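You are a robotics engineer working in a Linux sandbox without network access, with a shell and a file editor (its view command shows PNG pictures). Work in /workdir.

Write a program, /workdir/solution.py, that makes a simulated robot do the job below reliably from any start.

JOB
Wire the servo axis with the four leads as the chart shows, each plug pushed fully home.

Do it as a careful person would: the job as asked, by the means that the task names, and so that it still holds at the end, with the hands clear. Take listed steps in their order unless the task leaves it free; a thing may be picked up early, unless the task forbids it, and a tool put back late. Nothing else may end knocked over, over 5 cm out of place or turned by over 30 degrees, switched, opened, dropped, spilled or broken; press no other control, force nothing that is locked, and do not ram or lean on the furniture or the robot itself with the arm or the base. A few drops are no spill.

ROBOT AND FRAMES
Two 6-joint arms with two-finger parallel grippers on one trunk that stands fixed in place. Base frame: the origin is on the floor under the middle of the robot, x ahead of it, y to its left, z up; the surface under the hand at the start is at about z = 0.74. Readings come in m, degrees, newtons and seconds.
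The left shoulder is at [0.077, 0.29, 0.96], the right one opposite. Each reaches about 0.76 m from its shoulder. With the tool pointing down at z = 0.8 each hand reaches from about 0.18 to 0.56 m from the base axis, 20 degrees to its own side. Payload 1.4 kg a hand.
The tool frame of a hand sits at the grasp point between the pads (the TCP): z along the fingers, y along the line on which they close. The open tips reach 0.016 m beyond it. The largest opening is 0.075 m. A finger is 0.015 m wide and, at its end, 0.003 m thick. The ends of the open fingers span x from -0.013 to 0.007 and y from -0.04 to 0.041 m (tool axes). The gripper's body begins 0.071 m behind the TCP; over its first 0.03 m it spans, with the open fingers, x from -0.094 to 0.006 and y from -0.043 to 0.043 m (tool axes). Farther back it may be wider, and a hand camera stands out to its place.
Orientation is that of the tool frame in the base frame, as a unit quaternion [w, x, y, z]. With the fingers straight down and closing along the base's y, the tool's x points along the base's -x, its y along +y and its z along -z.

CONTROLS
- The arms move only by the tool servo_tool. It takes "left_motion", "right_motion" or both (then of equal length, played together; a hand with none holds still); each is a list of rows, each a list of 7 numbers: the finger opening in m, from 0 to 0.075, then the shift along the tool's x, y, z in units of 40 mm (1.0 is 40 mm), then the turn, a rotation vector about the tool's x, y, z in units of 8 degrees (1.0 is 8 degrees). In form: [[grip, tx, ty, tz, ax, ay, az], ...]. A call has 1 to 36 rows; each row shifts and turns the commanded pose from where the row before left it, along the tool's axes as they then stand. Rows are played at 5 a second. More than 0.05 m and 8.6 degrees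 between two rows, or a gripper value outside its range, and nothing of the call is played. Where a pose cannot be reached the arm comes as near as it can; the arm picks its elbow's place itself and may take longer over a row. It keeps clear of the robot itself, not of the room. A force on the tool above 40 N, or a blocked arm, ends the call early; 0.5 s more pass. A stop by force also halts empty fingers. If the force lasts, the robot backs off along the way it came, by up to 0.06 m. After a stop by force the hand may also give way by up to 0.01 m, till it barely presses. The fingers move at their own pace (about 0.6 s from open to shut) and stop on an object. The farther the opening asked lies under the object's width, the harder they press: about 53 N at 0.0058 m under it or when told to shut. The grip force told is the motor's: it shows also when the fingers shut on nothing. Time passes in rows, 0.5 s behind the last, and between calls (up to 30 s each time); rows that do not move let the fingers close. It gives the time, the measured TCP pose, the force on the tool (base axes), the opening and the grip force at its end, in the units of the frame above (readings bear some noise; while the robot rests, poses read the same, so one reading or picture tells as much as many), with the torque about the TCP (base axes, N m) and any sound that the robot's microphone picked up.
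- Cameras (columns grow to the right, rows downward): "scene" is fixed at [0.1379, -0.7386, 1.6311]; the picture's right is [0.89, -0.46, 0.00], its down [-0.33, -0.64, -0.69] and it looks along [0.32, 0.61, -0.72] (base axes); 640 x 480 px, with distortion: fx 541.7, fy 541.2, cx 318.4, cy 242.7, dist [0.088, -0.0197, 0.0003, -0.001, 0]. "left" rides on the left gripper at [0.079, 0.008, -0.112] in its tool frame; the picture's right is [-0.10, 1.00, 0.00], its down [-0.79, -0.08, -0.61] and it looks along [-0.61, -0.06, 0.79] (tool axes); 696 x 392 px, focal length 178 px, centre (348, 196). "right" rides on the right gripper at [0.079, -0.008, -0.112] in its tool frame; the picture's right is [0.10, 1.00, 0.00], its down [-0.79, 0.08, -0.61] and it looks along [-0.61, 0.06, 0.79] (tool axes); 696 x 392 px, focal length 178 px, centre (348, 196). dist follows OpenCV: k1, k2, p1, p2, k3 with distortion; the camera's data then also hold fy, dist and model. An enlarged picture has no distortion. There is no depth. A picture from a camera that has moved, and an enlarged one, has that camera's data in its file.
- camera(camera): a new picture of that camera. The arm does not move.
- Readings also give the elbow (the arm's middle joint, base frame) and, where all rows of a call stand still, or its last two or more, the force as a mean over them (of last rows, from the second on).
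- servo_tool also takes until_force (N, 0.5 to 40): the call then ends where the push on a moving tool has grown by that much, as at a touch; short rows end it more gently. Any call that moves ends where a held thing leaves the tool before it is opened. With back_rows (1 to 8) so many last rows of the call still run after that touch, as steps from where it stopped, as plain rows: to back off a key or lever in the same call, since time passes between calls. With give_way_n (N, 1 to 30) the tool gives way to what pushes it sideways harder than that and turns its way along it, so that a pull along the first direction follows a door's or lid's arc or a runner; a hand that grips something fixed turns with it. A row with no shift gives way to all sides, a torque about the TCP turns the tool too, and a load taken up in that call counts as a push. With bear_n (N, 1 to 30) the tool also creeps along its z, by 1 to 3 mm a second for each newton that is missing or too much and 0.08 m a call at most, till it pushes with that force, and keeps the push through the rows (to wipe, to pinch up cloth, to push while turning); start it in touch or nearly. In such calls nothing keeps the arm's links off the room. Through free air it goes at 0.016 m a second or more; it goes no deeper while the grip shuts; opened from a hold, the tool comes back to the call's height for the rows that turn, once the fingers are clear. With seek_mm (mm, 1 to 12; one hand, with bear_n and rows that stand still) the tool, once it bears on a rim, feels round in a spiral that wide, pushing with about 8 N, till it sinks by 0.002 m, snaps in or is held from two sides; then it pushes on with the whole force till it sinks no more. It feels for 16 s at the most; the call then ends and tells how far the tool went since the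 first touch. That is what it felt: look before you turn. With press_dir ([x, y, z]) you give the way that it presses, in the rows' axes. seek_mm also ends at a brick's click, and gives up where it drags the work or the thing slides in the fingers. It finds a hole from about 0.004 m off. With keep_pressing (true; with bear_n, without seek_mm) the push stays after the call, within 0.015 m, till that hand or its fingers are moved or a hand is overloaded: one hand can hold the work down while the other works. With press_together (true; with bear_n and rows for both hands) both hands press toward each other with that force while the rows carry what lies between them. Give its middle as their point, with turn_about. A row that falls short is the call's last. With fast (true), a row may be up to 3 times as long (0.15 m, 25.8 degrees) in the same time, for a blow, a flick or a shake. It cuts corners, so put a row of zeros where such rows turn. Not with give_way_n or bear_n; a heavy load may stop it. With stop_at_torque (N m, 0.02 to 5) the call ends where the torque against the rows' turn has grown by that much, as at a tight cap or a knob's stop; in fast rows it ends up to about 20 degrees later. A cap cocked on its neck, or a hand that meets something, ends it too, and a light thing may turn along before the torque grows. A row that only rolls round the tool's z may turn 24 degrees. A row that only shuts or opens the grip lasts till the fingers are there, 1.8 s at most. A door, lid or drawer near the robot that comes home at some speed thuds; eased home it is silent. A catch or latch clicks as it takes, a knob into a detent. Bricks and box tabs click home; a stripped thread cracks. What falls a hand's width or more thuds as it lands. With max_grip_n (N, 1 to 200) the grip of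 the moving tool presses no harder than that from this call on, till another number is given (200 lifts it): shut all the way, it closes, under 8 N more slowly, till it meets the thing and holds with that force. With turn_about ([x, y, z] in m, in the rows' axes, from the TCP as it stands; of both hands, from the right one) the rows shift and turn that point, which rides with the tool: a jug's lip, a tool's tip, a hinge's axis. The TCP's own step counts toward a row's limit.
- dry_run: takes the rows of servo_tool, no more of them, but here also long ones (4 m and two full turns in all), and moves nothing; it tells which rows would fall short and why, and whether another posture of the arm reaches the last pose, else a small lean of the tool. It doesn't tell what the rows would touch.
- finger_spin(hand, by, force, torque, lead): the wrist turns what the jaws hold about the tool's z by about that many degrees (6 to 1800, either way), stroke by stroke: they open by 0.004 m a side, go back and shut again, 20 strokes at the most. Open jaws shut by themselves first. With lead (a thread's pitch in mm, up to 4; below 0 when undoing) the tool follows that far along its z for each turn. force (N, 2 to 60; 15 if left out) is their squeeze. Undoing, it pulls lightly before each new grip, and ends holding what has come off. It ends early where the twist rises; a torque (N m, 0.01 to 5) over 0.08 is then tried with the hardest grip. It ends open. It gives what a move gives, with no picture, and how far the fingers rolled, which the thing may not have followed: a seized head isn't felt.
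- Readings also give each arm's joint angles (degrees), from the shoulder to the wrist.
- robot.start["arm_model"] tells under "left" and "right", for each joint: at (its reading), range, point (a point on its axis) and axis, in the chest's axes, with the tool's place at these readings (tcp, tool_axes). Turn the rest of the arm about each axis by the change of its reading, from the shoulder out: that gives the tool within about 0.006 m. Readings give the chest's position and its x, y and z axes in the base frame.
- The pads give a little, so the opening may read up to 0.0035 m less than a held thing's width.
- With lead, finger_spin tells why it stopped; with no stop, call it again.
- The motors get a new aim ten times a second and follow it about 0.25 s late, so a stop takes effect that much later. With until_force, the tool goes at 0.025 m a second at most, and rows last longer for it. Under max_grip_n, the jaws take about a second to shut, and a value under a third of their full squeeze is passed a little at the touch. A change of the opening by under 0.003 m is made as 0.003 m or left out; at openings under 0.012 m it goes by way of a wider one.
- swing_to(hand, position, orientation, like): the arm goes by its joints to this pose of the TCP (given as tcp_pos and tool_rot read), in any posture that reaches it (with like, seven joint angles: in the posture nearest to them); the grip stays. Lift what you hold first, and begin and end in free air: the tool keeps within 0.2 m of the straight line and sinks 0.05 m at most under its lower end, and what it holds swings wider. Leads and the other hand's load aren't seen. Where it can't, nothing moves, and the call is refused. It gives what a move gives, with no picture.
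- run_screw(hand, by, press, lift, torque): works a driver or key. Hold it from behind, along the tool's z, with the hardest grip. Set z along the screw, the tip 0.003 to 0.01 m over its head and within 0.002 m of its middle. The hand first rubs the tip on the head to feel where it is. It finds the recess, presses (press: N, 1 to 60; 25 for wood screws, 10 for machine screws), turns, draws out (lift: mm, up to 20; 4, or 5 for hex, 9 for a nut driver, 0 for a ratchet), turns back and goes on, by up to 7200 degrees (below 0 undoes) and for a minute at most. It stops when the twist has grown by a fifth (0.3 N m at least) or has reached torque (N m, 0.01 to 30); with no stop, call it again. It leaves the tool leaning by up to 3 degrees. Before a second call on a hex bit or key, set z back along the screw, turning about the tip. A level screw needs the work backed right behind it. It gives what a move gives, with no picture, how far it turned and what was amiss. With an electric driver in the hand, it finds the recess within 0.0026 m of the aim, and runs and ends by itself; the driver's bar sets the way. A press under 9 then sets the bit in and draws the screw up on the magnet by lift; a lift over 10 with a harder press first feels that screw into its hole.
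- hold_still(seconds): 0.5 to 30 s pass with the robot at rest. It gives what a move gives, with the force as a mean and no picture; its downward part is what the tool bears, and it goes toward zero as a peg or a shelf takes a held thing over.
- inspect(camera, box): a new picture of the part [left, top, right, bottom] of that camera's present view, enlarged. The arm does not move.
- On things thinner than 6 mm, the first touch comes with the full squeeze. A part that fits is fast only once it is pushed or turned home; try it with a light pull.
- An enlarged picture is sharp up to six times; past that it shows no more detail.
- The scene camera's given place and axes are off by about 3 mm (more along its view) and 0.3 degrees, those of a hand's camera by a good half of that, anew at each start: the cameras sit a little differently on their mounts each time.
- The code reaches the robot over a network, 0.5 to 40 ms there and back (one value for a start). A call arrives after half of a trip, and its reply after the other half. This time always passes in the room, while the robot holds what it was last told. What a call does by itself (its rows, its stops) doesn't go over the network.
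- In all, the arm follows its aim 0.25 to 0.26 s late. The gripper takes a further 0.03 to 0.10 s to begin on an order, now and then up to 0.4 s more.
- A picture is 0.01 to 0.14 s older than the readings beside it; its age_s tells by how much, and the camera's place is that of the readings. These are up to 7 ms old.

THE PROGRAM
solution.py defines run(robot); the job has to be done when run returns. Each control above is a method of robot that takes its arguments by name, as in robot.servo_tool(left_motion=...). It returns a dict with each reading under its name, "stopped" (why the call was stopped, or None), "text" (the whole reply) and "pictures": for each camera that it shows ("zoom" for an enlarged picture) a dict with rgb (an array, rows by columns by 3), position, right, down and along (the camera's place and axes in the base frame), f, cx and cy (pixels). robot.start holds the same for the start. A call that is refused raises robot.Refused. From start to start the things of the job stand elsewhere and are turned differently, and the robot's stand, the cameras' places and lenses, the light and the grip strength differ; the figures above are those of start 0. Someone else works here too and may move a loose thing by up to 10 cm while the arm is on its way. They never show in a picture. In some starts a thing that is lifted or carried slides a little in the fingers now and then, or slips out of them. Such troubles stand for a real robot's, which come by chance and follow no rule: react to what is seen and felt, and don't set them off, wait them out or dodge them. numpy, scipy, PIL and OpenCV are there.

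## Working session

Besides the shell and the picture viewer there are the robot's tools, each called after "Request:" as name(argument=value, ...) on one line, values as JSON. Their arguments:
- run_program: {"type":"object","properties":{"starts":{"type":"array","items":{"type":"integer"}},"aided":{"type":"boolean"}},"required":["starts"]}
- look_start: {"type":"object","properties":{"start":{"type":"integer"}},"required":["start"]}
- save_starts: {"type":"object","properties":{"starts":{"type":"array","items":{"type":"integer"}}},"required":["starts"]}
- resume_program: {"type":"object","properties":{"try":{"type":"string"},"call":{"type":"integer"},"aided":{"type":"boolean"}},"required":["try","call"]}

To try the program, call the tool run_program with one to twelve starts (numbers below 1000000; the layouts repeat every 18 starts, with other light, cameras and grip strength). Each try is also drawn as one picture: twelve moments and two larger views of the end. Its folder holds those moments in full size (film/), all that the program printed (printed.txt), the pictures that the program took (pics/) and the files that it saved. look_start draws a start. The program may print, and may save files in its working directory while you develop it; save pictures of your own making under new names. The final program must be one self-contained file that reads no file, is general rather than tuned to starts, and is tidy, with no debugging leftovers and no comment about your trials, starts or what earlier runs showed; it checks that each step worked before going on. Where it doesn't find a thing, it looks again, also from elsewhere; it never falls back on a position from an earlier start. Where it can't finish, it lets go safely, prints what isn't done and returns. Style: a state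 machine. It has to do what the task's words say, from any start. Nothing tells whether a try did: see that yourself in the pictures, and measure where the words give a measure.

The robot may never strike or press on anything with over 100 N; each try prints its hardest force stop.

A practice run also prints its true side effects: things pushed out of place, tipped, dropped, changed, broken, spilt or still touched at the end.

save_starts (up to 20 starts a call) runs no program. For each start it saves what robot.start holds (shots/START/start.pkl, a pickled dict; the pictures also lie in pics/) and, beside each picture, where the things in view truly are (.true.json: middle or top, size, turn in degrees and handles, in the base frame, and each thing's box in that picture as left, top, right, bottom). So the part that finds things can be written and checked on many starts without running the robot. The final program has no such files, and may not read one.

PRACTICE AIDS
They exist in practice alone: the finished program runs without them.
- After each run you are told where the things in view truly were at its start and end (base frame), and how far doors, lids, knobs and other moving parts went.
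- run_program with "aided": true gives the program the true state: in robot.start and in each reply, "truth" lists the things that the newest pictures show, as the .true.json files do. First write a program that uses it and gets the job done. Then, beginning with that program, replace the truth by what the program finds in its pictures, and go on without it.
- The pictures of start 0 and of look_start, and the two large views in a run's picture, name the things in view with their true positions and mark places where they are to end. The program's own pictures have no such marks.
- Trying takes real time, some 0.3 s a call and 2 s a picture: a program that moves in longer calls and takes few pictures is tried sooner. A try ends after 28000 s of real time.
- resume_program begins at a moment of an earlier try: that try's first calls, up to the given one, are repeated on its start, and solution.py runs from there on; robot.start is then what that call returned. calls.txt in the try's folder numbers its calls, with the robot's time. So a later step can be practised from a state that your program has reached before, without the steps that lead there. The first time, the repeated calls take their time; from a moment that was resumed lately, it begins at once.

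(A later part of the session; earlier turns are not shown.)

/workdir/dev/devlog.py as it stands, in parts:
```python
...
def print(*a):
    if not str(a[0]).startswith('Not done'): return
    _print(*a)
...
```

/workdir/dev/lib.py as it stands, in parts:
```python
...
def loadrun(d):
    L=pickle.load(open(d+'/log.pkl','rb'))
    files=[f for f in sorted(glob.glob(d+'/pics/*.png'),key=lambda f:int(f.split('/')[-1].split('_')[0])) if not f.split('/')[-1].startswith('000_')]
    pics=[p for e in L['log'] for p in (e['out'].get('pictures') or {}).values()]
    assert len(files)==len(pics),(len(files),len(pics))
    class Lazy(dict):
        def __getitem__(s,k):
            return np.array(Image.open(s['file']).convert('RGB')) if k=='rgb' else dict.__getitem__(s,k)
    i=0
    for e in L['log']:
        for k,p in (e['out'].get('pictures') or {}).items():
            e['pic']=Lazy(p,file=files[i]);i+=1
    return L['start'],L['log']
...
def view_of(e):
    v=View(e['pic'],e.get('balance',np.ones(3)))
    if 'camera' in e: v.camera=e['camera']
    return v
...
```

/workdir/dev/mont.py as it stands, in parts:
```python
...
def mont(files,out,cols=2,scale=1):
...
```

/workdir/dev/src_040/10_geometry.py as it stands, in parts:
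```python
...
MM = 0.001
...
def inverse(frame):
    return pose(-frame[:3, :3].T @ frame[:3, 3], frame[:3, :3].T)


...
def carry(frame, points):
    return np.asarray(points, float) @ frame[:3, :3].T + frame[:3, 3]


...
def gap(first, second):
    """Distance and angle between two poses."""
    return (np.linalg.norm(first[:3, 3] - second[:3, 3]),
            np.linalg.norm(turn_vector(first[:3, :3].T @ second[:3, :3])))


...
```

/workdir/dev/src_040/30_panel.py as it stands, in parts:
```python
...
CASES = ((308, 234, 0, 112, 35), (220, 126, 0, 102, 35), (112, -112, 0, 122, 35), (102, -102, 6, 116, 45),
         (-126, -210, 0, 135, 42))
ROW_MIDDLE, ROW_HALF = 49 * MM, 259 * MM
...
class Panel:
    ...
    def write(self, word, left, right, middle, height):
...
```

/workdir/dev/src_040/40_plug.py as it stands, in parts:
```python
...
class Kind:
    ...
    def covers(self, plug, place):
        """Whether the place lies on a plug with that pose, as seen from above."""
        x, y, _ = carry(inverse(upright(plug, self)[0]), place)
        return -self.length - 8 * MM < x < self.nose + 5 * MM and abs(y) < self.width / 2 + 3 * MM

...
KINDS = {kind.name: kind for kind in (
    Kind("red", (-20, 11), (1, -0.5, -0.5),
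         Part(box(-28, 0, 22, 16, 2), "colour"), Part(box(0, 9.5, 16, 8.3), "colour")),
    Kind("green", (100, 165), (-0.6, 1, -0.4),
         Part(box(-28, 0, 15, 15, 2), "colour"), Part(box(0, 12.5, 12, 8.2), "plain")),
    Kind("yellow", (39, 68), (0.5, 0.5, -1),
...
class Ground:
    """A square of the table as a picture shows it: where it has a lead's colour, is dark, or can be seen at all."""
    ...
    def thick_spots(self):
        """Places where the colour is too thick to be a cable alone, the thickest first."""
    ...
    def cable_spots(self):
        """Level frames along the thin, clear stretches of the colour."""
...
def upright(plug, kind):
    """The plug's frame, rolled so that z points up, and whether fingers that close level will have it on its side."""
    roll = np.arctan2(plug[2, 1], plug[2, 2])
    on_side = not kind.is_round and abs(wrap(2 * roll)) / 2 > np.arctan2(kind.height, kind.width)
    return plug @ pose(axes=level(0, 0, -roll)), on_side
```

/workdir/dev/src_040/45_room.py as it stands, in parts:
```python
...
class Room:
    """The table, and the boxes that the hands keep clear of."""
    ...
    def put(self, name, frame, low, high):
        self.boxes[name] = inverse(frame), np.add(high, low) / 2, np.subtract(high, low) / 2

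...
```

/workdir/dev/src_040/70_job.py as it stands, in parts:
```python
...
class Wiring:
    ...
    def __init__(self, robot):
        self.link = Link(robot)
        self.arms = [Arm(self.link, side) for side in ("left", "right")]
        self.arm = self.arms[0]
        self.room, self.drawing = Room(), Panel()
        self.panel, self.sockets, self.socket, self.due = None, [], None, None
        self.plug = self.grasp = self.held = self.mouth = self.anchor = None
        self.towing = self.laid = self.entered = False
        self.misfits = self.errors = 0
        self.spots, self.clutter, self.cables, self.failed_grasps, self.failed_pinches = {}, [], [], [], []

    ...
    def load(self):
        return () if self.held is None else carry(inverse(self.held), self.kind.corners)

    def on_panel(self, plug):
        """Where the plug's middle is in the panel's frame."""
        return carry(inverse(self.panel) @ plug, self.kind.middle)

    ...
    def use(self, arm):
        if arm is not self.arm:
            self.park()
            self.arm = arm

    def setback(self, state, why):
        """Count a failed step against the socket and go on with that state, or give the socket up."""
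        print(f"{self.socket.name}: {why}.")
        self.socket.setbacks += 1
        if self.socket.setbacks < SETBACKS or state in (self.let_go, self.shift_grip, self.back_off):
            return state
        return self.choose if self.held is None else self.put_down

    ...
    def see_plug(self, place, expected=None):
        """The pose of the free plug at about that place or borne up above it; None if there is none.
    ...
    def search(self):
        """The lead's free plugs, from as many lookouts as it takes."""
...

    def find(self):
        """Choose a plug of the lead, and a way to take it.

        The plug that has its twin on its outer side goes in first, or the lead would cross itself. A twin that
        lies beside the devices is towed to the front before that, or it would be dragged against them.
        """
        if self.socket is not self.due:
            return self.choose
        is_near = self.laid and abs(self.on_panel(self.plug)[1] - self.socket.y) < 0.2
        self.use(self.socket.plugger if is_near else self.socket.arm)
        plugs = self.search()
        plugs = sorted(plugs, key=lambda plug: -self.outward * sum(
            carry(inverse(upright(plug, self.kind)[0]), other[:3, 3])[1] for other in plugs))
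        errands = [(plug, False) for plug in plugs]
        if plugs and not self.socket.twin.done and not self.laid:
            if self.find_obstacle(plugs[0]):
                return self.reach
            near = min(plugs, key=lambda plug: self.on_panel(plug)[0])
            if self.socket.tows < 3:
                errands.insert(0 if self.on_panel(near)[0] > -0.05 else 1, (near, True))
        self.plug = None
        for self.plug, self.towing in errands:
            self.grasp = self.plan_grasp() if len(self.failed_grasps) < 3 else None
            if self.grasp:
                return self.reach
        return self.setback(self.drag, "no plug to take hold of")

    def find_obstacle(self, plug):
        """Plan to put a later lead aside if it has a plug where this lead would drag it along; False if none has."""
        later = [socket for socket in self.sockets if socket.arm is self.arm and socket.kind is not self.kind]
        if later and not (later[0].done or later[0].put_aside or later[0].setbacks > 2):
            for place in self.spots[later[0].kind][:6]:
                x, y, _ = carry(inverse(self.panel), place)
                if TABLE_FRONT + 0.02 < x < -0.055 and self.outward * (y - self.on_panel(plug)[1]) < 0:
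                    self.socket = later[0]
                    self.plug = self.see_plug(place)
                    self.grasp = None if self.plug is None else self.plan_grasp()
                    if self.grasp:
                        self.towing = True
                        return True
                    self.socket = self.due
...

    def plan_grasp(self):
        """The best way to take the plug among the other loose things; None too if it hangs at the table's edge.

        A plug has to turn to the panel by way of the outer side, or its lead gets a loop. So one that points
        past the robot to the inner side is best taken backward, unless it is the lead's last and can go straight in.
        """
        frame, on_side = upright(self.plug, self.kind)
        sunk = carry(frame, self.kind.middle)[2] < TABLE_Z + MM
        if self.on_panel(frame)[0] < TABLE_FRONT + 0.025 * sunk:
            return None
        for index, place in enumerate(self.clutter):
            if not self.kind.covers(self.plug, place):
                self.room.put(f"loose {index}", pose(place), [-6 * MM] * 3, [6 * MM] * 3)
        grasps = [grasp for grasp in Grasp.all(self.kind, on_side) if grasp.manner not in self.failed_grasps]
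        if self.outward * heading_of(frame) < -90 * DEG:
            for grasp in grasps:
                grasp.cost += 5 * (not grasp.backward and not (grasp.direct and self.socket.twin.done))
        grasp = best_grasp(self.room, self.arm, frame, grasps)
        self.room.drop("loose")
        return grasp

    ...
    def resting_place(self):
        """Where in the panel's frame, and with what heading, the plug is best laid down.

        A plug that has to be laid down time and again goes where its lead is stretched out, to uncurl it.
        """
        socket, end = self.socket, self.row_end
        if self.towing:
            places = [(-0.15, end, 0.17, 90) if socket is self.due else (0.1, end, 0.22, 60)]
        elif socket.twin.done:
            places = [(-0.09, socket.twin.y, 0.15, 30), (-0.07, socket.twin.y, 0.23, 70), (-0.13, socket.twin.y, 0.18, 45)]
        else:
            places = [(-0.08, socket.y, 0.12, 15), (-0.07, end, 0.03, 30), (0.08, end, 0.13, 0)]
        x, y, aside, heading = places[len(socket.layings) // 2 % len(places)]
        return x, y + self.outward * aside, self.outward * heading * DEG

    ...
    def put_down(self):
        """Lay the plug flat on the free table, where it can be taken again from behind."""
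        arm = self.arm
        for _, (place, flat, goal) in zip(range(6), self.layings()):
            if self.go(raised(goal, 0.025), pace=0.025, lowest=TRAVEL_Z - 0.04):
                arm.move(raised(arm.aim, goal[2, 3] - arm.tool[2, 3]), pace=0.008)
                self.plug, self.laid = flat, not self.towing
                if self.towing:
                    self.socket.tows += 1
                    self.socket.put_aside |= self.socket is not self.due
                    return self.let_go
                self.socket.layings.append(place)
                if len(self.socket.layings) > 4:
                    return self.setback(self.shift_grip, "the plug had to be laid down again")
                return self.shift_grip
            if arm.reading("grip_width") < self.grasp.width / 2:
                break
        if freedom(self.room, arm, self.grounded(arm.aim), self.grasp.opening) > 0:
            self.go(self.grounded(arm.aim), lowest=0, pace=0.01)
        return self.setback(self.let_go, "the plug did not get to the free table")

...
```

View /workdir/v/m.png

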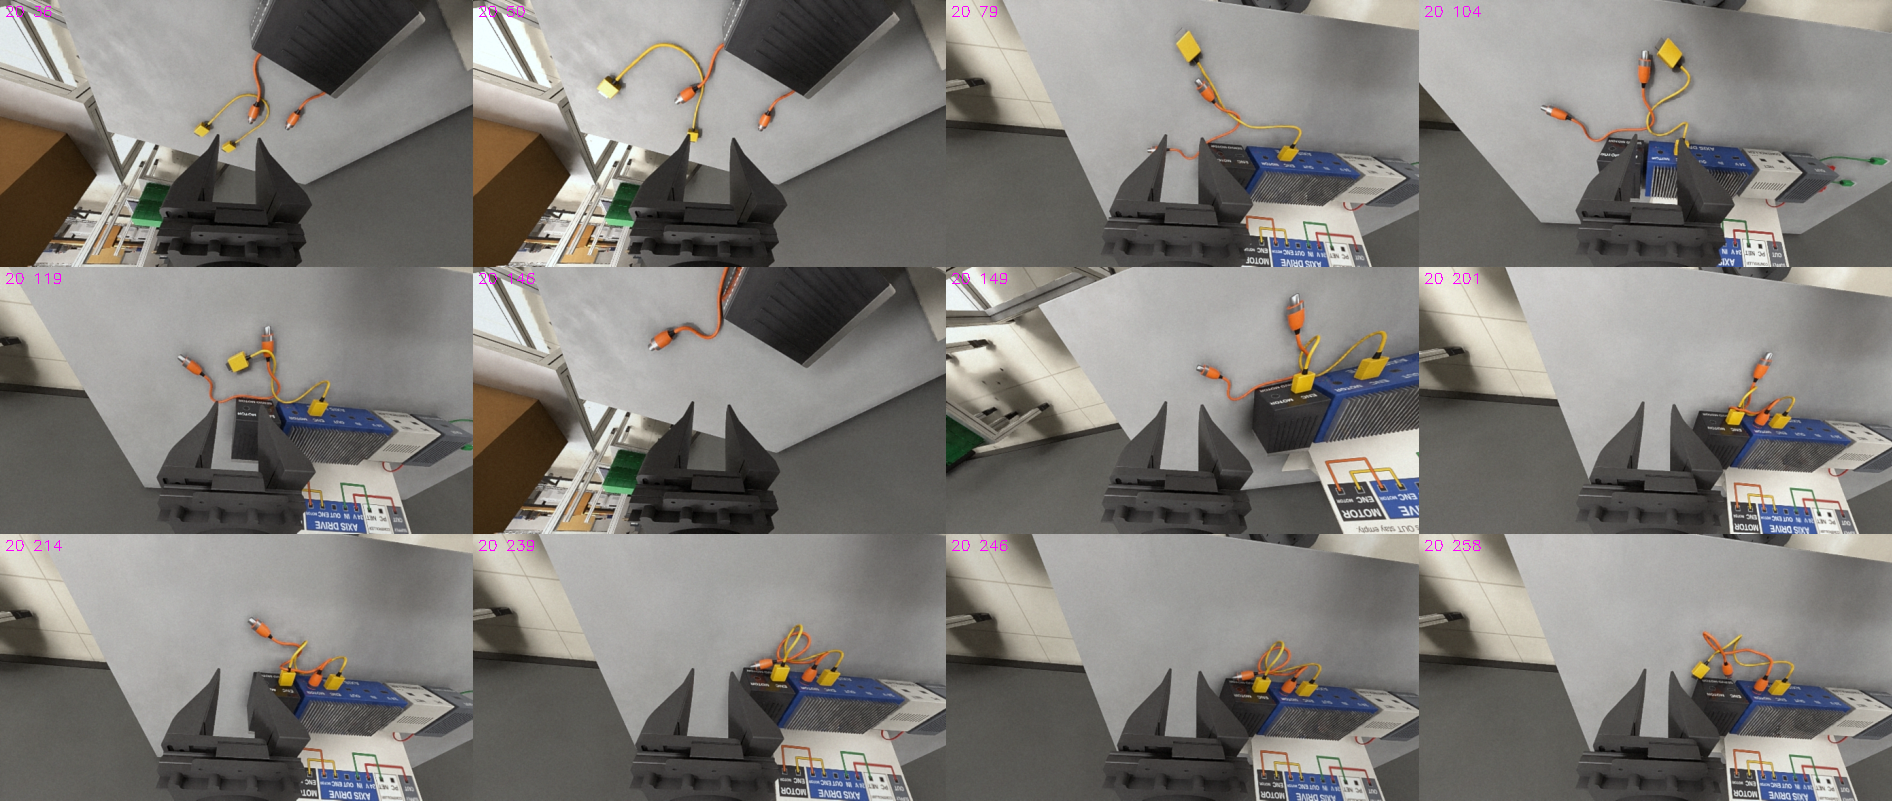

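```bash
cd /workdir; cat src/40_plug.py | sed -n 1,215p; cat dev/off.py; ls runs | tr '\n' ' '
```

```text
# ---------------------------------------------------------------- the plugs
# A plug's frame has x along its nose, y across its width and z up, with the origin in the
# shoulder that lies against the panel once it is home. Sizes are in millimetres.

def box(begin, end, width, height, rounding=0.0):
    corners = np.array([(x, a * (width / 2 - rounding), b * (height / 2 - rounding))
                        for x in (begin + rounding, end - rounding) for a in (-1, 1) for b in (-1, 1)])
    if rounding:
        octant = np.array([(a, b, 4 - a - b) for a in range(5) for b in range(5 - a)], float)
        octant *= rounding / np.linalg.norm(octant, axis=1, keepdims=True)
        corners = np.concatenate([corner + octant * np.sign(corner - corners.mean(0)) for corner in corners])
    return corners * MM


def lathe(*rings):
    """A round part from its rings, each as its place along x and its diameter."""
    around = np.linspace(0, 2 * np.pi, 32, endpoint=False)
    return np.concatenate([np.c_[np.full(32, x), d / 2 * np.cos(around), d / 2 * np.sin(around)]
                           for x, d in rings]) * MM


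class Part:
    """A convex piece of a plug; look is "colour", "black" or "plain"."""

    def __init__(self, points, look):
        self.points, self.look = points, look
        self.planes = np.unique(ConvexHull(points).equations.round(6), axis=0)

    def hides(self, eye, points, grown):
        """Which points the part, grown by that much, hides from the eye."""
        start = self.planes[:, :3] @ eye + self.planes[:, 3] - grown
        rate = (points - eye) @ self.planes[:, :3].T
        with np.errstate(divide="ignore", invalid="ignore"):
            crossing = -start / rate
        enters = np.where(rate < 0, crossing, 0).max(axis=1)
        leaves = np.where(rate > 0, crossing, 1).min(axis=1)
        return enters < leaves


class Kind:
    """The shape and colour of one lead's plugs."""

    def __init__(self, name, hues, tint, body, nose, *trim, is_round=False):
        self.name, self.hues, self.tint, self.is_round = name, hues, np.array(tint, np.float32), is_round
        self.width, self.height = np.ptp(body.points[:, 1:], axis=0)
        self.length, self.nose = -body.points[:, 0].min(), nose.points[:, 0].max()
        self.middle = np.array([-self.length / 2, 0, 0])
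        rear = -self.length / MM
        self.parts = [body, nose, Part(lathe((rear, 8.2), (rear - 10.2, 5.6)), "black"), *trim]
        self.corners = box(rear, self.nose / MM, self.width / MM, self.height / MM)
        face = body.points[body.points[:, 0] < 0.7 * MM - self.length] * (0, 1, 1)
        self.rims = [Part(np.concatenate([face - [self.length + x, 0, 0] for x in (0, 0.1 * MM)]), "colour"),
                     Part(lathe((rear - 10.2, 5.6), (rear - 10.3, 5.6)), "black")]
        self.cable = Part(lathe((rear - 10.2, 4), (rear - 22, 4)), "colour")

    def covers(self, plug, place):
        """Whether the place lies on a plug with that pose, as seen from above."""
        x, y, _ = carry(inverse(upright(plug, self)[0]), place)
        return -self.length - 8 * MM < x < self.nose + 5 * MM and abs(y) < self.width / 2 + 3 * MM

    def mask(self, view, slack=0):
        """Where the picture has this lead's colour; burnt-out pixels may be off in hue by the slack."""
        hue, saturation, value = cv2.split(cv2.cvtColor(view.rgb, cv2.COLOR_RGB2HSV))
        low, high = self.hues
        vivid = (saturation > np.interp(value, (215, 245), (0.34, 0.22))) & (saturation * value > 22)
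        coloured = ((hue - low) % 360 < high - low + slack * (value > 235)) & vivid
        return cv2.morphologyEx(coloured.astype(np.uint8), cv2.MORPH_CLOSE, np.ones((3, 3)))


KINDS = {kind.name: kind for kind in (
    Kind("red", (-20, 11), (1, -0.5, -0.5),
         Part(box(-28, 0, 22, 16, 2), "colour"), Part(box(0, 9.5, 16, 8.3), "colour")),
    Kind("green", (100, 165), (-0.6, 1, -0.4),
         Part(box(-28, 0, 15, 15, 2), "colour"), Part(box(0, 12.5, 12, 8.2), "plain")),
    Kind("yellow", (39, 68), (0.5, 0.5, -1),
         Part(box(-32, 0, 26, 15, 2), "colour"), Part(box(0, 8.5, 15, 5.7), "plain")),
    Kind("orange", (12, 38), (1, -0.2, -0.8),
         Part(lathe((-34, 14), (-23.8, 20), (-8.8, 20)), "colour"), Part(lathe((0, 11.8), (11.5, 11.8)), "plain"),
         Part(lathe((-8.8, 20.2), (-0.4, 20.2)), "plain"), is_round=True),
)}


def outline_points(view, frame, kind, *more):
    """Points on the visible outlines of a plug's parts, their outward normals in the picture, and their parts."""
    eye = inverse(frame)[:3, 3]
    points, normals, owners = [], [], []
    for index, part in enumerate([*kind.parts, *more]):
        pixels = view.pixels(frame, part.points)
        ring = cv2.convexHull(pixels.astype(np.float32), returnPoints=False).ravel()
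        after = np.roll(ring, -1)
        edges = pixels[after] - pixels[ring]
        lengths = np.maximum(np.hypot(*edges.T), 1e-9)
        ends = np.cumsum(lengths)
        stations = np.arange(0.5, ends[-1], max(2.0, view.f / np.linalg.norm(eye) * 0.7 * MM))
        on = np.searchsorted(ends, stations)
        share = ((ends[on] - stations) / lengths[on])[:, None]
        found = share * part.points[ring[on]] + (1 - share) * part.points[after[on]]
        outward = edges[on][:, ::-1] * (1, -1) / lengths[on, None]
        outward *= np.sign(np.sum(outward * (pixels[ring[on]] - pixels.mean(0)), axis=1))[:, None]
        nearer = found + 0.6 * MM * (eye - found) / np.linalg.norm(eye)
        free = np.ones(len(found), bool)
        for other in kind.parts:
            if other is not part:
                free &= ~other.hides(eye, nearer, 0.1 * MM)
        points.append(found[free])
        normals.append(outward[free])
        owners.append(np.full(free.sum(), index))
    return np.concatenate(points), np.concatenate(normals), np.concatenate(owners)


def find_edges(view, frame, kind, reach):
    """Look across the plug's outline for the picture's edges, up to reach pixels to either side.

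    Gives the outline's points, normals and parts, the edges' pixels and how clear each edge is (0 to 1).
    """
    points, normals, owners = outline_points(view, frame, kind)
    pixels = view.pixels(frame, points)
    inside = view.holds(pixels, 3)
    points, normals, owners, pixels = points[inside], normals[inside], owners[inside], pixels[inside]
    if len(points) == 0:
        return points, normals, owners, pixels, np.zeros(0)
    steps = np.arange(-int(reach) - 4, int(reach) + 5)
    lines = pixels[:, None] + steps[:, None] * normals[:, None]
    along = (normals[:, ::-1] * (1, -1))[:, None]
    rgb = sum(sample(view.rgb, lines + side * along) for side in (-1, 0, 1)) / 3
    rgb = cv2.GaussianBlur(rgb, (5, 1), 0.9)
    outer, inner = rgb[:, 3:-1] + rgb[:, 4:], rgb[:, 1:-3] + rgb[:, :-4]
    total = (outer + inner).mean(axis=2) + 40
    tinted = (inner - outer) @ kind.tint / total
    darker = (outer - inner).max(axis=2) / total * (inner.max(axis=2) < 1.1 * inner.min(axis=2) + 60)
    changed = np.abs((outer - inner).mean(axis=2)) / total
    looks = np.array([part.look for part in kind.parts])[owners][:, None]
    strength = np.where(looks == "colour", tinted, np.where(looks == "black", darker, changed))
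    offsets = steps[2:-2]
    peaks = (strength[:, 1:-1] >= strength[:, :-2]) & (strength[:, 1:-1] >= strength[:, 2:])
    best = 1 + np.argmax(peaks * strength[:, 1:-1] / (1 + (offsets[1:-1] / reach) ** 2), axis=1)
    rows = np.arange(len(points))
    height = strength[rows, best]
    found = offsets[best] + peak_shift(strength[rows, best - 1], height, strength[rows, best + 1])
    clear = np.clip((height - 0.03) / 0.15, 0, 1) * peaks[rows, best - 1]
    return points, normals, owners, pixels + found[:, None] * normals, clear


def track_plug(view, frame, kind, prior, reach):
    """Fit the plug to the picture from a pose that is up to reach metres off.

    Gives the pose, and for the body and the nose the share of its visible outline that lies on an edge.
    """
    sharpness = view.f / frame[2, 3]
    last = max(1.5, 0.5 * MM * sharpness)
    for search in np.r_[np.geomspace(max(reach * sharpness, last), last, 5), last]:
        points, normals, owners, targets, clear = find_edges(view, frame, kind, search)
        if np.sum(owners == 0) < 8:
            return frame, 0.0, 0.0
        plain = np.array([part.look == "plain" for part in kind.parts])[owners]
        weights = clear * np.where(plain, 0.5 if search < 1.5 * MM * sharpness else 0.1, 1.0) / 4
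        frame, miss = fit_pose(view, frame, points, targets, normals, weights, max(search / 4, 0.5), prior)
    borne = np.clip(3 * clear, 0, 1) * (np.abs(miss) < last)
    return frame, borne[owners == 0].mean(), (borne[owners == 1].sum() + 4) / (np.sum(owners == 1) + 8)


class Ground:
    """A square of the table as a picture shows it: where it has a lead's colour, is dark, or can be seen at all."""

    GAINS = {"colour": (2, -0.5, -1), "black": (-0.5, 2.5, -1), "plain": (-1, 0, 0), "around": (-0.4, 0, 0)}
    STENCIL = 52 * MM

    def __init__(self, view, kind, room, centre, reach, step, thickness=None):
        self.view, self.kind, self.step, self.eye = view, kind, step, view.camera[:3, 3]
        self.border = round(self.STENCIL / step)
        offsets = step * np.arange(-round(reach / step) - self.border, round(reach / step) + self.border + 1)
        height = max(centre[2], TABLE_Z + (thickness or kind.height) / 2)
        self.spots = np.stack(np.meshgrid(centre[0] + offsets, centre[1] + offsets, height), -1)[:, :, 0]
        pixels = view.pixels(inverse(view.camera), self.spots)
        seen = view.holds(pixels) & ~room.hides(self.eye, self.spots) & (np.abs(self.spots[..., 0] - 0.54) < 0.34)
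        own, brightness = sample(kind.mask(view), pixels) * seen, sample(view.rgb.max(axis=2), pixels)
        own = np.maximum(own, sample(kind.mask(view, 35), pixels) * seen * cv2.dilate(own, self.disc(18 * MM)))
        usual = np.percentile(brightness[own > 0], 70) if own.any() else 0
        gleam = brightness > min(max(0.95 * usual, 1.1 * np.median(brightness)), 245)
        own = np.maximum(own, gleam * cv2.morphologyEx(own, cv2.MORPH_CLOSE, self.disc(7 * MM)))
        dark = seen * (brightness < 0.4 * usual)
        self.maps = np.dstack([own, dark, seen]).astype(np.float32)

    def disc(self, diameter):
        return cv2.getStructuringElement(cv2.MORPH_ELLIPSE, (2 * round(diameter / self.step / 2) + 1,) * 2)

    def thick_spots(self):
        """Places where the colour is too thick to be a cable alone, the thickest first."""
        disc = self.disc(12 * MM).astype(np.float32)
        density = cv2.filter2D(self.maps[..., 0], -1, disc / disc.sum())
        density += 0.3 * cv2.GaussianBlur(self.maps[..., 0], (0, 0), 7 * MM / self.step)
        found = []
        while density.max() > 0.85:
            found.append(self.spots[np.unravel_index(density.argmax(), density.shape)])
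            density[np.linalg.norm(self.spots - found[-1], axis=2) < 14 * MM] = 0
        return found

    def cable_spots(self):
        """Level frames along the thin, clear stretches of the colour."""
        own = self.maps[..., 0] > 0
        depth = cv2.distanceTransform(own.astype(np.uint8), cv2.DIST_L2, 5)
        ridge = self.spots[own & (depth >= cv2.dilate(depth, np.ones((3, 3))))]
        coloured, frames = self.spots[own], []
        for spot in ridge:
            if all(np.linalg.norm(spot - frame[:3, 3]) > 8 * MM for frame in frames):
                near = coloured[np.linalg.norm(coloured - spot, axis=1) < 12 * MM, :2] - spot[:2]
                squares, axes = np.linalg.eigh(near.T @ near / len(near))
                if squares[0] < (2.2 * MM) ** 2 and squares[1] > (5.5 * MM) ** 2:
                    frames.append(pose(spot, level(wrap(2 * np.arctan2(axes[1, 1], axes[0, 1])) / 2)))
        return frames

    def cells(self, points):
        """The columns and rows in which the picture shows those points."""
# offline access to a snapshot: w = state('028_start0', 110)
import pickle,glob,io,sys,time
for _f in sorted(glob.glob('/workdir/src/[1-7]*.py')): exec(compile(open(_f).read(),_f,'exec'))
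np.set_printoptions(precision=1,suppress=True,linewidth=200)
def hpr(T): return np.array([heading_of(T),np.arcsin(np.clip(T[2,0],-1,1)),np.arctan2(T[2,1],T[2,2])])/DEG
def show(T): return f"{T[:3,3]*1000} {hpr(T)}"
_S={}; _PN=[]
def state(run,call):
    if run not in _S: _S[run]=pickle.load(open(f'/workdir/runs/{run}/snaps.pkl','rb'))
    name,blob,readings=_S[run][call]
    link=Link.__new__(Link); link.readings=readings; link.sounds=''
    class U(pickle.Unpickler):
        def persistent_load(self,p): return {'link':lambda:link,'panel':lambda:None,'kind':lambda:KINDS[p[1]],'class':lambda:globals()[p[1]],'none':lambda:None}[p[0]]()
    w=Wiring.__new__(Wiring); w.__dict__.update(U(io.BytesIO(blob)).load()); return w
002_start11 003_start11 004_start11 005_start1 006_start0 006_start1 006_start2 006_start3 006_start4 006_start5 006_start6 006_start7 006_start8 007_start10 007_start11 007_start12 007_start13 007_start14 007_start15 007_start16 007_start17 007_start9 008_start0 009_start0 010_start0 011_start0 012_start0 013_start0 013_start4 013_start9 014_start0 015_start0 016_start0 017_start0 017_start13 017_start4 017_start9 018_start0 018_start4 018_start9 019_start0 019_start1 020_start0 020_start10 021_start0 021_start10 022_start0 023_start10 024_start0 024_start10 025_start0 025_start10 026_start0 027_start0 028_start0 028_start1 028_start2 028_start3 028_start4 028_start5 029_start0 029_start10 029_start11 029_start12 029_start13 029_start2 029_start4 029_start5 029_start6 029_start7 029_start8 029_start9 030_start13 030_start14 030_start15 030_start16 030_start17 030_start19 030_start21 030_start4 030_start8 031_start19 032_start19 033_start19 034_start19 035_start17 035_start18 035_start26 035_start29 035_start32 035_start35 035_start37 035_start44 036_start44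 037_start38 037_start39 037_start41 037_start42 037_start43 037_start45 037_start46 037_start48 037_start50 037_start51 037_start62 037_start68 038_start104 038_start113 038_start116 038_start122 038_start134 038_start140 038_start59 038_start77 038_start80 038_start86 038_start95 038_start98 039_start152 039_start170 039_start188 039_start206 039_start224 039_start242 039_start260 039_start278 039_start296 039_start54 039_start63 039_start66 040_start306 040_start310 040_start311 040_start314 040_start318 040_start319 040_start320 040_start323 040_start332 040_start350 040_start368 040_start386 
```

```bash
cd /workdir/dev; cat lib.py | head -50; cat > t_over.py <<'E'
from lib import *
exec(open('/workdir/src/45_room.py').read())
import glob,re,os
runs={}
for d in sorted(glob.glob('/workdir/runs/0[234]*_start*')):
    r=int(os.path.basename(d)[:3]); n=int(d.split('start')[1])
    if r in (29,30,35,37,40) and os.path.exists(d+'/log.pkl'): runs[n%18]=d
out={}
for lay,d in sorted(runs.items()):
    start,log=loadrun(d); panel=pickle.load(open(d+'/log.pkl','rb'))['panel']
    for col,other,sign in (('green','red',1),('yellow','orange',-1)):
        es=[e for e in log if 'pic' in e and e['args']['box'][2]-e['args']['box'][0]>500 and e['notes'].get('colour')==col]
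        if not es: print('none',lay,col); continue
        e=es[0]; v=view_of(e); v.camera=e['camera']
        room=Room()
        for i,(l,r,f,b,t) in enumerate(CASES): room.put(f'd{i}',panel,np.array([f,r,-60])*MM,np.array([b,l,t])*MM)
        g={c:Ground(v,KINDS[c],room,e['at'],0.25,2*MM) for c in (col,other)}
        out[lay,col]=dict(panel=panel,spots={c:g[c].thick_spots() for c in g},cables={c:g[c].cable_spots() for c in g},
            own={c:g[c].spots[g[c].maps[...,0]>0] for c in g},sign=sign,run=d)
pickle.dump(out,open('/workdir/v/over.pkl','wb'))
E
python3 t_over.py; cat > t_over2.py <<'E'
from lib import *
out=pickle.load(open('/workdir/v/over.pkl','rb')); ims=[]
C=dict(red=(255,0,0),green=(0,160,0),yellow=(200,180,0),orange=(255,110,0))
for (lay,col),o in sorted(out.items(),key=lambda k:(k[0][1],k[0][0])):
    im=np.full((260,200,3),255,np.uint8); s=o['sign']; end=ROW_MIDDLE+s*ROW_HALF
    def px(p):
        q=carry(inverse(o['panel']),p); return np.stack([50+(s*(q[...,1]-end))*400,160-q[...,0]*500],-1).astype(int)
    cv2.rectangle(im,(0,160-70),(50,160),(150,150,150),-1)
    for c in o['own']:
        if len(o['own'][c]):
            q=px(o['own'][c]); k=(q[:,0]>=0)&(q[:,0]<200)&(q[:,1]>=0)&(q[:,1]<260); im[q[k,1],q[k,0]]=C[c]
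        for p in o['spots'][c][:6]: cv2.circle(im,tuple(map(int,px(p))),2,(0,0,0),-1)
    cv2.putText(im,f'{lay} {col}',(4,16),0,.5,(255,0,255),1); cv2.rectangle(im,(0,0),(199,259),(0,0,0),1); ims.append(im)
mont(ims,'/workdir/v/m.png',9)
E
python3 t_over2.py
```

```text
import pickle,time,sys,glob,json,os
for _f in sorted(glob.glob('/workdir/src/[1-4]*.py')): exec(compile(open(_f).read(),_f,'exec'))
np.set_printoptions(precision=2,suppress=True,linewidth=200)
sys.path.insert(0,'/workdir/dev')
from mont import mont
def draw_plug(view,frame,kind,im=None,up=1):
    if im is None: im=cv2.resize(view.rgb.clip(0,255).astype(np.uint8),None,fx=up,fy=up,interpolation=cv2.INTER_CUBIC)
    p,n,o=outline_points(view,frame,kind)
    for u,k in zip((view.pixels(frame,p)+.5)*up-.5,o): cv2.circle(im,tuple((u*16).round().astype(int).tolist()),14,[(0,255,255),(255,0,255),(0,80,255),(0,255,0)][k],-1,cv2.LINE_AA,4)
    return im
def loadpic(p):
    c={k:np.array(v) if isinstance(v,list) else v for k,v in json.load(open(p+'.json')).items()}
    c['rgb']=np.array(Image.open(p+'.png').convert('RGB')); return c
def true_frame(t):
    k=KINDS[t['name'].split()[0]];R=level((t['yaw']+90)*DEG,(t['tilt']-90)*DEG)
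    return pose(np.array(t['centre'])+R@[(k.length-k.nose)/2,0,0],R)
def loadrun(d):
    L=pickle.load(open(d+'/log.pkl','rb'))
    files=[f for f in sorted(glob.glob(d+'/pics/*.png'),key=lambda f:int(f.split('/')[-1].split('_')[0])) if not f.split('/')[-1].startswith('000_')]
    pics=[p for e in L['log'] for p in (e['out'].get('pictures') or {}).values()]
    assert len(files)==len(pics),(len(files),len(pics))
    class Lazy(dict):
        def __getitem__(s,k):
            return np.array(Image.open(s['file']).convert('RGB')) if k=='rgb' else dict.__getitem__(s,k)
    i=0
    for e in L['log']:
        for k,p in (e['out'].get('pictures') or {}).items():
            e['pic']=Lazy(p,file=files[i]);i+=1
    return L['start'],L['log']
def all_truth(start,log):
    out={}
    for e in [start]+[x['out'] for x in log]:
        for t in e.get('truth',[]):
            if 'lead' not in t['name']: out[t['name'],tuple(round(c,2) for c in t['centre'])]=t
    return list(out.values())
def tool_of(r,side):
    w,x,y,z=r[side+'_tool_rot']; return pose(r[side+'_tcp_pos'],Rotation.from_quat([x,y,z,w]).as_matrix())
def show(T): return f"{T[:3,3]*1000} {turn_vector(T)/DEG}"
def view_of(e):
    v=View(e['pic'],e.get('balance',np.ones(3)))
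    if 'camera' in e: v.camera=e['camera']
    return v
def hpr(F): return np.array([heading_of(F),np.arcsin(F[2,0]),np.arctan2(F[2,1],F[2,2])])/DEG
```

View /workdir/v/m.png

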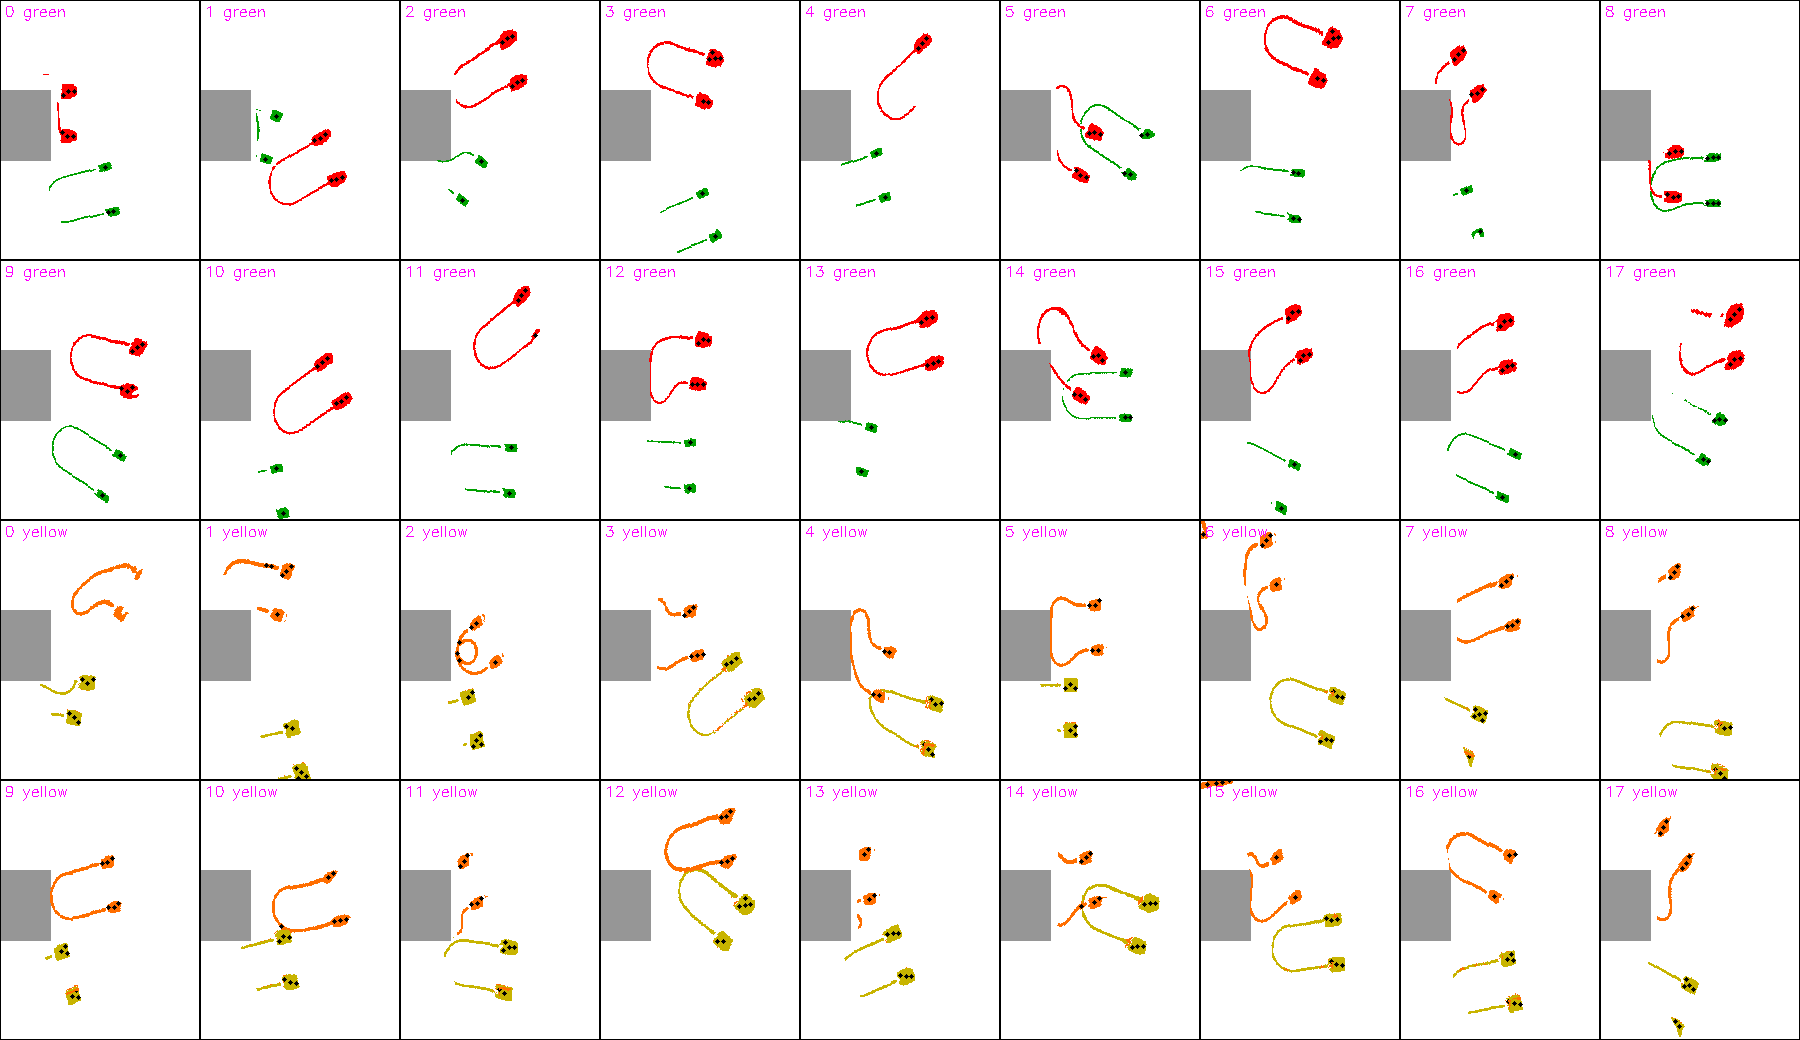

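```bash
cd /workdir; cat dev/tr.sh; dev/tr.sh 040_start350 322 350 | cut -c1-230 | head -60; dev/tr.sh 040_start332 321 345 | cut -c1-230 | head -40
```

```text
#!/bin/bash
# compact trace: dev/tr.sh RUN [from-call] [to-call]
python3 - "$@" <<'PY'
import sys,re
a=int(sys.argv[2]) if len(sys.argv)>2 else 0; b=int(sys.argv[3]) if len(sys.argv)>3 else 1e9; c=0
for l in open(f'/workdir/runs/{sys.argv[1]}/trace.txt'):
    m=re.search(r' call (\d+) t=',l)
    if m: c=int(m.group(1))
    if not a<=c<=b or 'sighting' in l: continue
    l=re.sub(r' t=\d+ real=\d+','',l.rstrip()); l=re.sub(r'array|\(|\)|,','',l); l=re.sub(r'\. ',' ',l); l=re.sub(r'\.\]',']',l); l=re.sub(r' +',' ',l).replace('[ ','[').replace(' ]',']').replace('tilt/yaw/lean ','')
    print(l[:170])
PY
CHOOSE drive 24 V call 322
FIND supply OUT call 322
 plug 325 [420.2 88.8 748.1] [29 2.3 -0.1] true [[418 101 748] 29.0 90]
 grasp 42 0 0 False 18 False true [[418 101 748] 29.0 90 [516 7 785] 0.0 90]
REACH supply OUT call 325
 plug 327 [421.4 89.9 746.9] [27 -0.2 0.3] true [[418 101 748] 29.0 90]
GRIP supply OUT call 330
 ! 331 stopped in row 1 left hand: the force on the tool passed its limit at 40 N the readings are from after the stop; the commanded pose is now the measured one ['stopp
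 held 333 True tip [-25.4 0.4 -4.2] [43 -1 0] w 0.0208 0.55
DRAW_OUT supply OUT call 333
CARRY_OVER supply OUT call 333
ALIGN supply OUT call 334
 held 335 True tip [-24.3 0.4 -4.6] [44 -2.5 -1.3] w 0.0208 0.52
 mouth 336 [-25.3 -2.4 2.6] [1.1 -1.2 1.3] F [-0.3 -0.9 0] true [484 192 787] 10 91
ENTER supply OUT call 336
 mouth 338 [-4 -1.2 4.9] [-0.3 -1 0.1] F [-6.7 -0.7 -1.1] true [505 194 789] 8 91
 mouth 340 [1.1 -0.4 0.6] [-0.4 -0.9 0.1] F [-8.4 0.5 0.9] true [506 195 786] 8 90
PUSH supply OUT call 340
 mouth 342 [2.6 -5.5 0.6] [-0.7 0.1 -1.3] F [-3.3 0 -1.5] true [508 190 785] 8 90
 mouth 344 [4.7 -5.5 1.5] [-0.2 0.4 -0.9] F [-4.7 0.1 -0.1] true [510 190 785] 8 89
 mouth 346 [4.8 -5.5 0.1] [-0.1 -0.1 -0.7] F [-4.2 -0.2 -0.4] true [510 190 785] 8 91
 mouth 348 [5 -5.5 0] [-0.2 -0.1 -0.8] F [-5 0.2 0.4] true [510 190 785] 8 91
 mouth 350 [5.4 -5.4 -0] [-0.1 -0.1 -0.6] F [-7.1 0.6 2.1] true [511 190 785] 8 91
 mouth 352 [5.7 -5.3 0.2] [-0.2 -0 -0.7] F [-5.7 -0.5 0.7] true [511 190 785] 8 91
 ! 353 stopped in row 13 left hand: the arm was blocked; the commanded pose is now the measured one ['stopped in row 13 left hand: the arm was blocked; the commanded pose
 mouth 354 [5.6 -4.7 2.2] [-0.1 -1 -0.7] F [-1.5 -0.4 -0.1] true [511 190 786] 7 87
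 SETBACK the plug did not snap home
CHOOSE drive 24 V call 321
FIND supply OUT call 321
 plug 324 [424.4 98.5 747] [30.7 1.2 2.1] true [[422 109 748] 31.0 90]
 grasp 46 0 0 False 18 False true [[422 109 748] 31.0 90 [516 7 785] 0.0 90]
REACH supply OUT call 324
 plug 326 [423.9 100.3 747.1] [29.6 -0.4 0.3] true [[422 109 748] 31.0 90]
 SETBACK the fingers did not get down
LET_GO supply OUT call 329
FIND supply OUT call 331
 plug 334 [425.1 98.8 747.9] [34.3 2.1 2.1] true [[422 108 748] 34.0 90]
 grasp 42 0 0 False 18 False true [[422 108 748] 34.0 90 [516 7 785] 0.0 90]
REACH supply OUT call 334
 plug 336 [425.2 99.6 746.8] [32.7 -0.4 0.4] true [[422 108 748] 34.0 90]
 SETBACK the fingers did not get down
LET_GO supply OUT call 339
FIND supply OUT call 341
 plug 344 [424.8 98.5 747.9] [34.3 2.1 0.9] true [[422 108 748] 34.0 90]
 grasp 42 0 0 False 10 False true [[422 108 748] 34.0 90 [516 7 785] 0.0 90]
REACH supply OUT call 344
 plug 346 [424.6 99.2 747] [32.7 -0.5 0.5] true [[422 108 748] 34.0 90]
 SETBACK the fingers did not get down
```

```bash
cd /workdir; python3 - <<'E'
p='/workdir/src/70_job.py'; s=open(p).read()
def rep(a,b):
    global s
    assert s.count(a)==1,(s.count(a),a)
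    s=s.replace(a,b)
i=s.index("    def find(self):"); j=s.index("    def plan_grasp(self):")
s=s[:i]+'''    def find(self):
        """Choose a plug of the lead, and a way to take it.

        The plug that has its twin on its outer side goes in first, or the lead would cross itself. Before that,
        the twin is towed to the outer front if it would be dragged against the devices or pushed off the table.
        """
        socket = self.socket
        if socket is not self.due:
            return self.choose
        is_near = self.laid and abs(self.on_panel(self.plug)[1] - socket.y) < 0.2
        self.use(socket.plugger if is_near else socket.arm)
        plugs = self.search()
        plugs = sorted(plugs, key=lambda plug: -self.outward * sum(
            carry(inverse(upright(plug, self.kind)[0]), other[:3, 3])[1] for other in plugs))
        errands = [(plug, False) for plug in plugs]
        if plugs and not socket.twin.done and not self.laid:
            if self.find_obstacle(plugs):
                return self.reach
            places = np.array([self.on_panel(plug)[:2] for plug in plugs]) * (1, self.outward)
            near = np.argmin(places @ (1, -0.7 * socket.put_aside))
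            urgent = places[near, 0] > -0.05 or places[near, 1] < places[:, 1].max() - 0.08 and not socket.tows
            if socket.tows < 3:
                errands.insert(0 if urgent else 1, (plugs[near], True))
        self.plug = None
        for self.plug, self.towing in errands:
            self.grasp = self.plan_grasp() if len(self.failed_grasps) < 3 else None
            if self.grasp:
                return self.reach
        return self.setback(self.drag, "no plug to take hold of")

    def find_obstacle(self, plugs):
        """Plan to put the other lead aside if a plug of it lies in this one's bight; False if none does."""
        kind = self.kind
        other = next((each for each in self.sockets if each.arm is self.arm and each.kind is not kind), None)
        if other is None or other.done or other.put_aside or other.setbacks > 2:
            return False
        lead = [frame[:3, 3] for frame in plugs + self.cables if gap(frame, plugs[0])[0] < 0.2]
        self.behind = carry(inverse(self.panel), lead)[:, 0].max()
        bight = cv2.convexHull(np.float32(lead)[:, :2].copy())
        depths = [(cv2.pointPolygonTest(bight, tuple(place[:2]), True), *place) for place in self.spots[other.kind]
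                  if not any(kind.covers(plug, place) for plug in plugs)]
        self.socket, self.towing = other, True
        for depth, *place in sorted(depths, reverse=True)[:3]:
            self.plug = self.see_plug(np.array(place)) if depth > -4 * MM else None
            self.grasp = None if self.plug is None else self.plan_grasp()
            if self.grasp:
                return True
        self.socket = self.due
        return False

'''+s[j:]
rep("""            places = [(-0.15, end, 0.17, 90) if socket is self.due else (0.1, end, 0.22, 60)]
""","""            aside = np.clip(self.behind + 0.05, 0.1, 0.16), end, 0.22, 60
            places = [(-0.15, end, 0.17, 90) if socket is self.due else aside]
""")
rep("""        self.misfits = self.errors = 0
""","""        self.misfits = self.errors = self.behind = 0
""")
rep("""                    self.socket.tows += 1
                    self.socket.put_aside |= self.socket is not self.due
""","""                    self.socket.tows += self.socket is self.due
                    self.socket.put_aside |= self.socket is not self.due
""")
open(p,'w').write(s)
E
sed -n 1,80p src/10_geometry.py; cat > dev/t_over3.py <<'E'
from lib import *
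out=pickle.load(open('/workdir/v/over.pkl','rb'))
for (lay,col),o in sorted(out.items(),key=lambda k:(k[0][1],k[0][0])):
    other='red' if col=='green' else 'orange'
    pl=o['spots'][col][:6]
    lead=[p for p in pl+[f[:3,3] for f in o['cables'][col]] if np.linalg.norm(p-pl[0])<0.2]
    hull=cv2.convexHull(np.float32(lead)[:,:2].copy())
    d=sorted((round(cv2.pointPolygonTest(hull,tuple(p[:2]),True)*1000) for p in o['spots'][other] if min(np.linalg.norm(p-q) for q in pl)>0.015),reverse=True)
    print(lay,col,d[:5],'behind',round(carry(inverse(o['panel']),lead)[:,0].max(),3),len(o['cables'][col]))
E
cd dev; python3 t_over3.py
```

```text
import math
from itertools import islice, product
from types import SimpleNamespace

import cv2
import numpy as np
from PIL import Image, ImageDraw, ImageFont
from scipy.optimize import least_squares
from scipy.spatial import ConvexHull
from scipy.spatial.distance import cdist
from scipy.spatial.transform import Rotation

MM = 0.001
DEG = np.pi / 180
TABLE_Z = 0.74


# ---------------------------------------------------------------- geometry

def turn(vector):
    return cv2.Rodrigues(np.asarray(vector, float))[0]


def turn_vector(matrix):
    return Rotation.from_matrix(matrix[:3, :3]).as_rotvec()


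def pose(place=(0, 0, 0), axes=np.eye(3)):
    result = np.eye(4)
    result[:3, :3], result[:3, 3] = axes, place
    return result


def inverse(frame):
    return pose(-frame[:3, :3].T @ frame[:3, 3], frame[:3, :3].T)


def rigid(frame):
    """The pose without the rounding errors that repeated products leave in its axes."""
    return pose(frame[:3, 3], turn(turn_vector(frame)))


def carry(frame, points):
    return np.asarray(points, float) @ frame[:3, :3].T + frame[:3, 3]


def level(heading, pitch=0.0, roll=0.0):
    """Axes with x along the heading, raised by pitch and rolled about itself."""
    return turn([0, 0, heading]) @ turn([0, -pitch, 0]) @ turn([roll, 0, 0])


def heading_of(frame):
    return np.arctan2(frame[1, 0], frame[0, 0])


def wrap(angle):
    return (angle + np.pi) % (2 * np.pi) - np.pi


def tool_axes(heading, tilt=0.0, lean=0.0):
    """Fingers down, tilted toward the heading and leaning sideways; the camera is behind them."""
    return level(heading, 0, lean) @ turn([0, -tilt, 0]) @ np.diag([-1.0, 1.0, -1.0])


def gap(first, second):
    """Distance and angle between two poses."""
    return (np.linalg.norm(first[:3, 3] - second[:3, 3]),
            np.linalg.norm(turn_vector(first[:3, :3].T @ second[:3, :3])))


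def blend(first, second, share):
    spin = turn_vector(first[:3, :3].T @ second[:3, :3])
    return pose(first[:3, 3] + share * (second[:3, 3] - first[:3, 3]), first[:3, :3] @ turn(share * spin))


def raised(frame, height):
    return pose([0, 0, height]) @ frame


def grid(*ranges):
0 green [-73, -75, -78, -89, -160] behind -0.014 30
1 green [-107, -119, -129, -169, -181] behind 0.09 7
2 green [-168, -181, -192, -235, -235] behind 0.015 14
3 green [-183, -184, -184, -198, -257] behind -0.067 21
4 green [-234, -248, -261, -337] behind 0.013 14
5 green [35, 30, 29, 18, -55] behind 0.108 33
6 green [-180, -188, -195, -196, -207] behind -0.013 23
7 green [-182, -193, -196, -206, -263] behind -0.061 3
8 green [33, 25, 25, 19, -15] behind 0.005 36
9 green [-118, -121, -123, -135, -200] behind -0.013 35
10 green [-197, -211, -225, -227, -240] behind -0.096 3
11 green [-232, -295, -305, -317] behind -0.048 25
12 green [-116, -118, -121, -195, -199] behind -0.043 15
13 green [-188, -201, -215, -245, -255] behind -0.003 8
14 green [40, 39, 28, 26, -20] behind 0.094 36
15 green [-198, -210, -211, -219, -268] behind -0.047 13
16 green [-147, -158, -160, -164, -229] behind -0.03 32
17 green [-109, -113, -121, -121, -128] behind 0.039 23
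0 yellow [-143, -147, -157, -224, -236] behind 0.002 12
1 yellow [-225, -226, -296, -302, -310] behind -0.092 9
2 yellow [-71, -85, -86, -105, -130] behind -0.025 3
3 yellow [-51, -59, -66, -139, -140] behind 0.042 31
4 yellow [8, 0, -78, -78] behind -0.02 29
5 yellow [-88, -96, -165, -171, -184] behind -0.009 5
6 yellow [-183, -192, -274, -277, -282] behind 0.002 30
7 yellow [-183, -190, -202, -250, -257] behind -0.038 8
8 yellow [-211, -216, -227, -288, -298] behind -0.083 24
9 yellow [-133, -145, -160, -190, -198] behind -0.013 2
10 yellow [-20, -119, -133, -133, -145] behind 0.006 14
11 yellow [-72, -74, -85, -148, -158] behind -0.001 25
12 yellow [-6, -8, -17, -36, -44] behind 0.14 26
13 yellow [-81, -84, -169, -176] behind 0.012 20
14 yellow [27, 26, 17, -5, -56] behind 0.11 27
15 yellow [-55, -63, -133, -140, -150] behind 0.043 31
16 yellow [-121, -198, -199] behind -0.028 21
17 yellow [-159, -206, -219, -233, -261] behind -0.047 10
```

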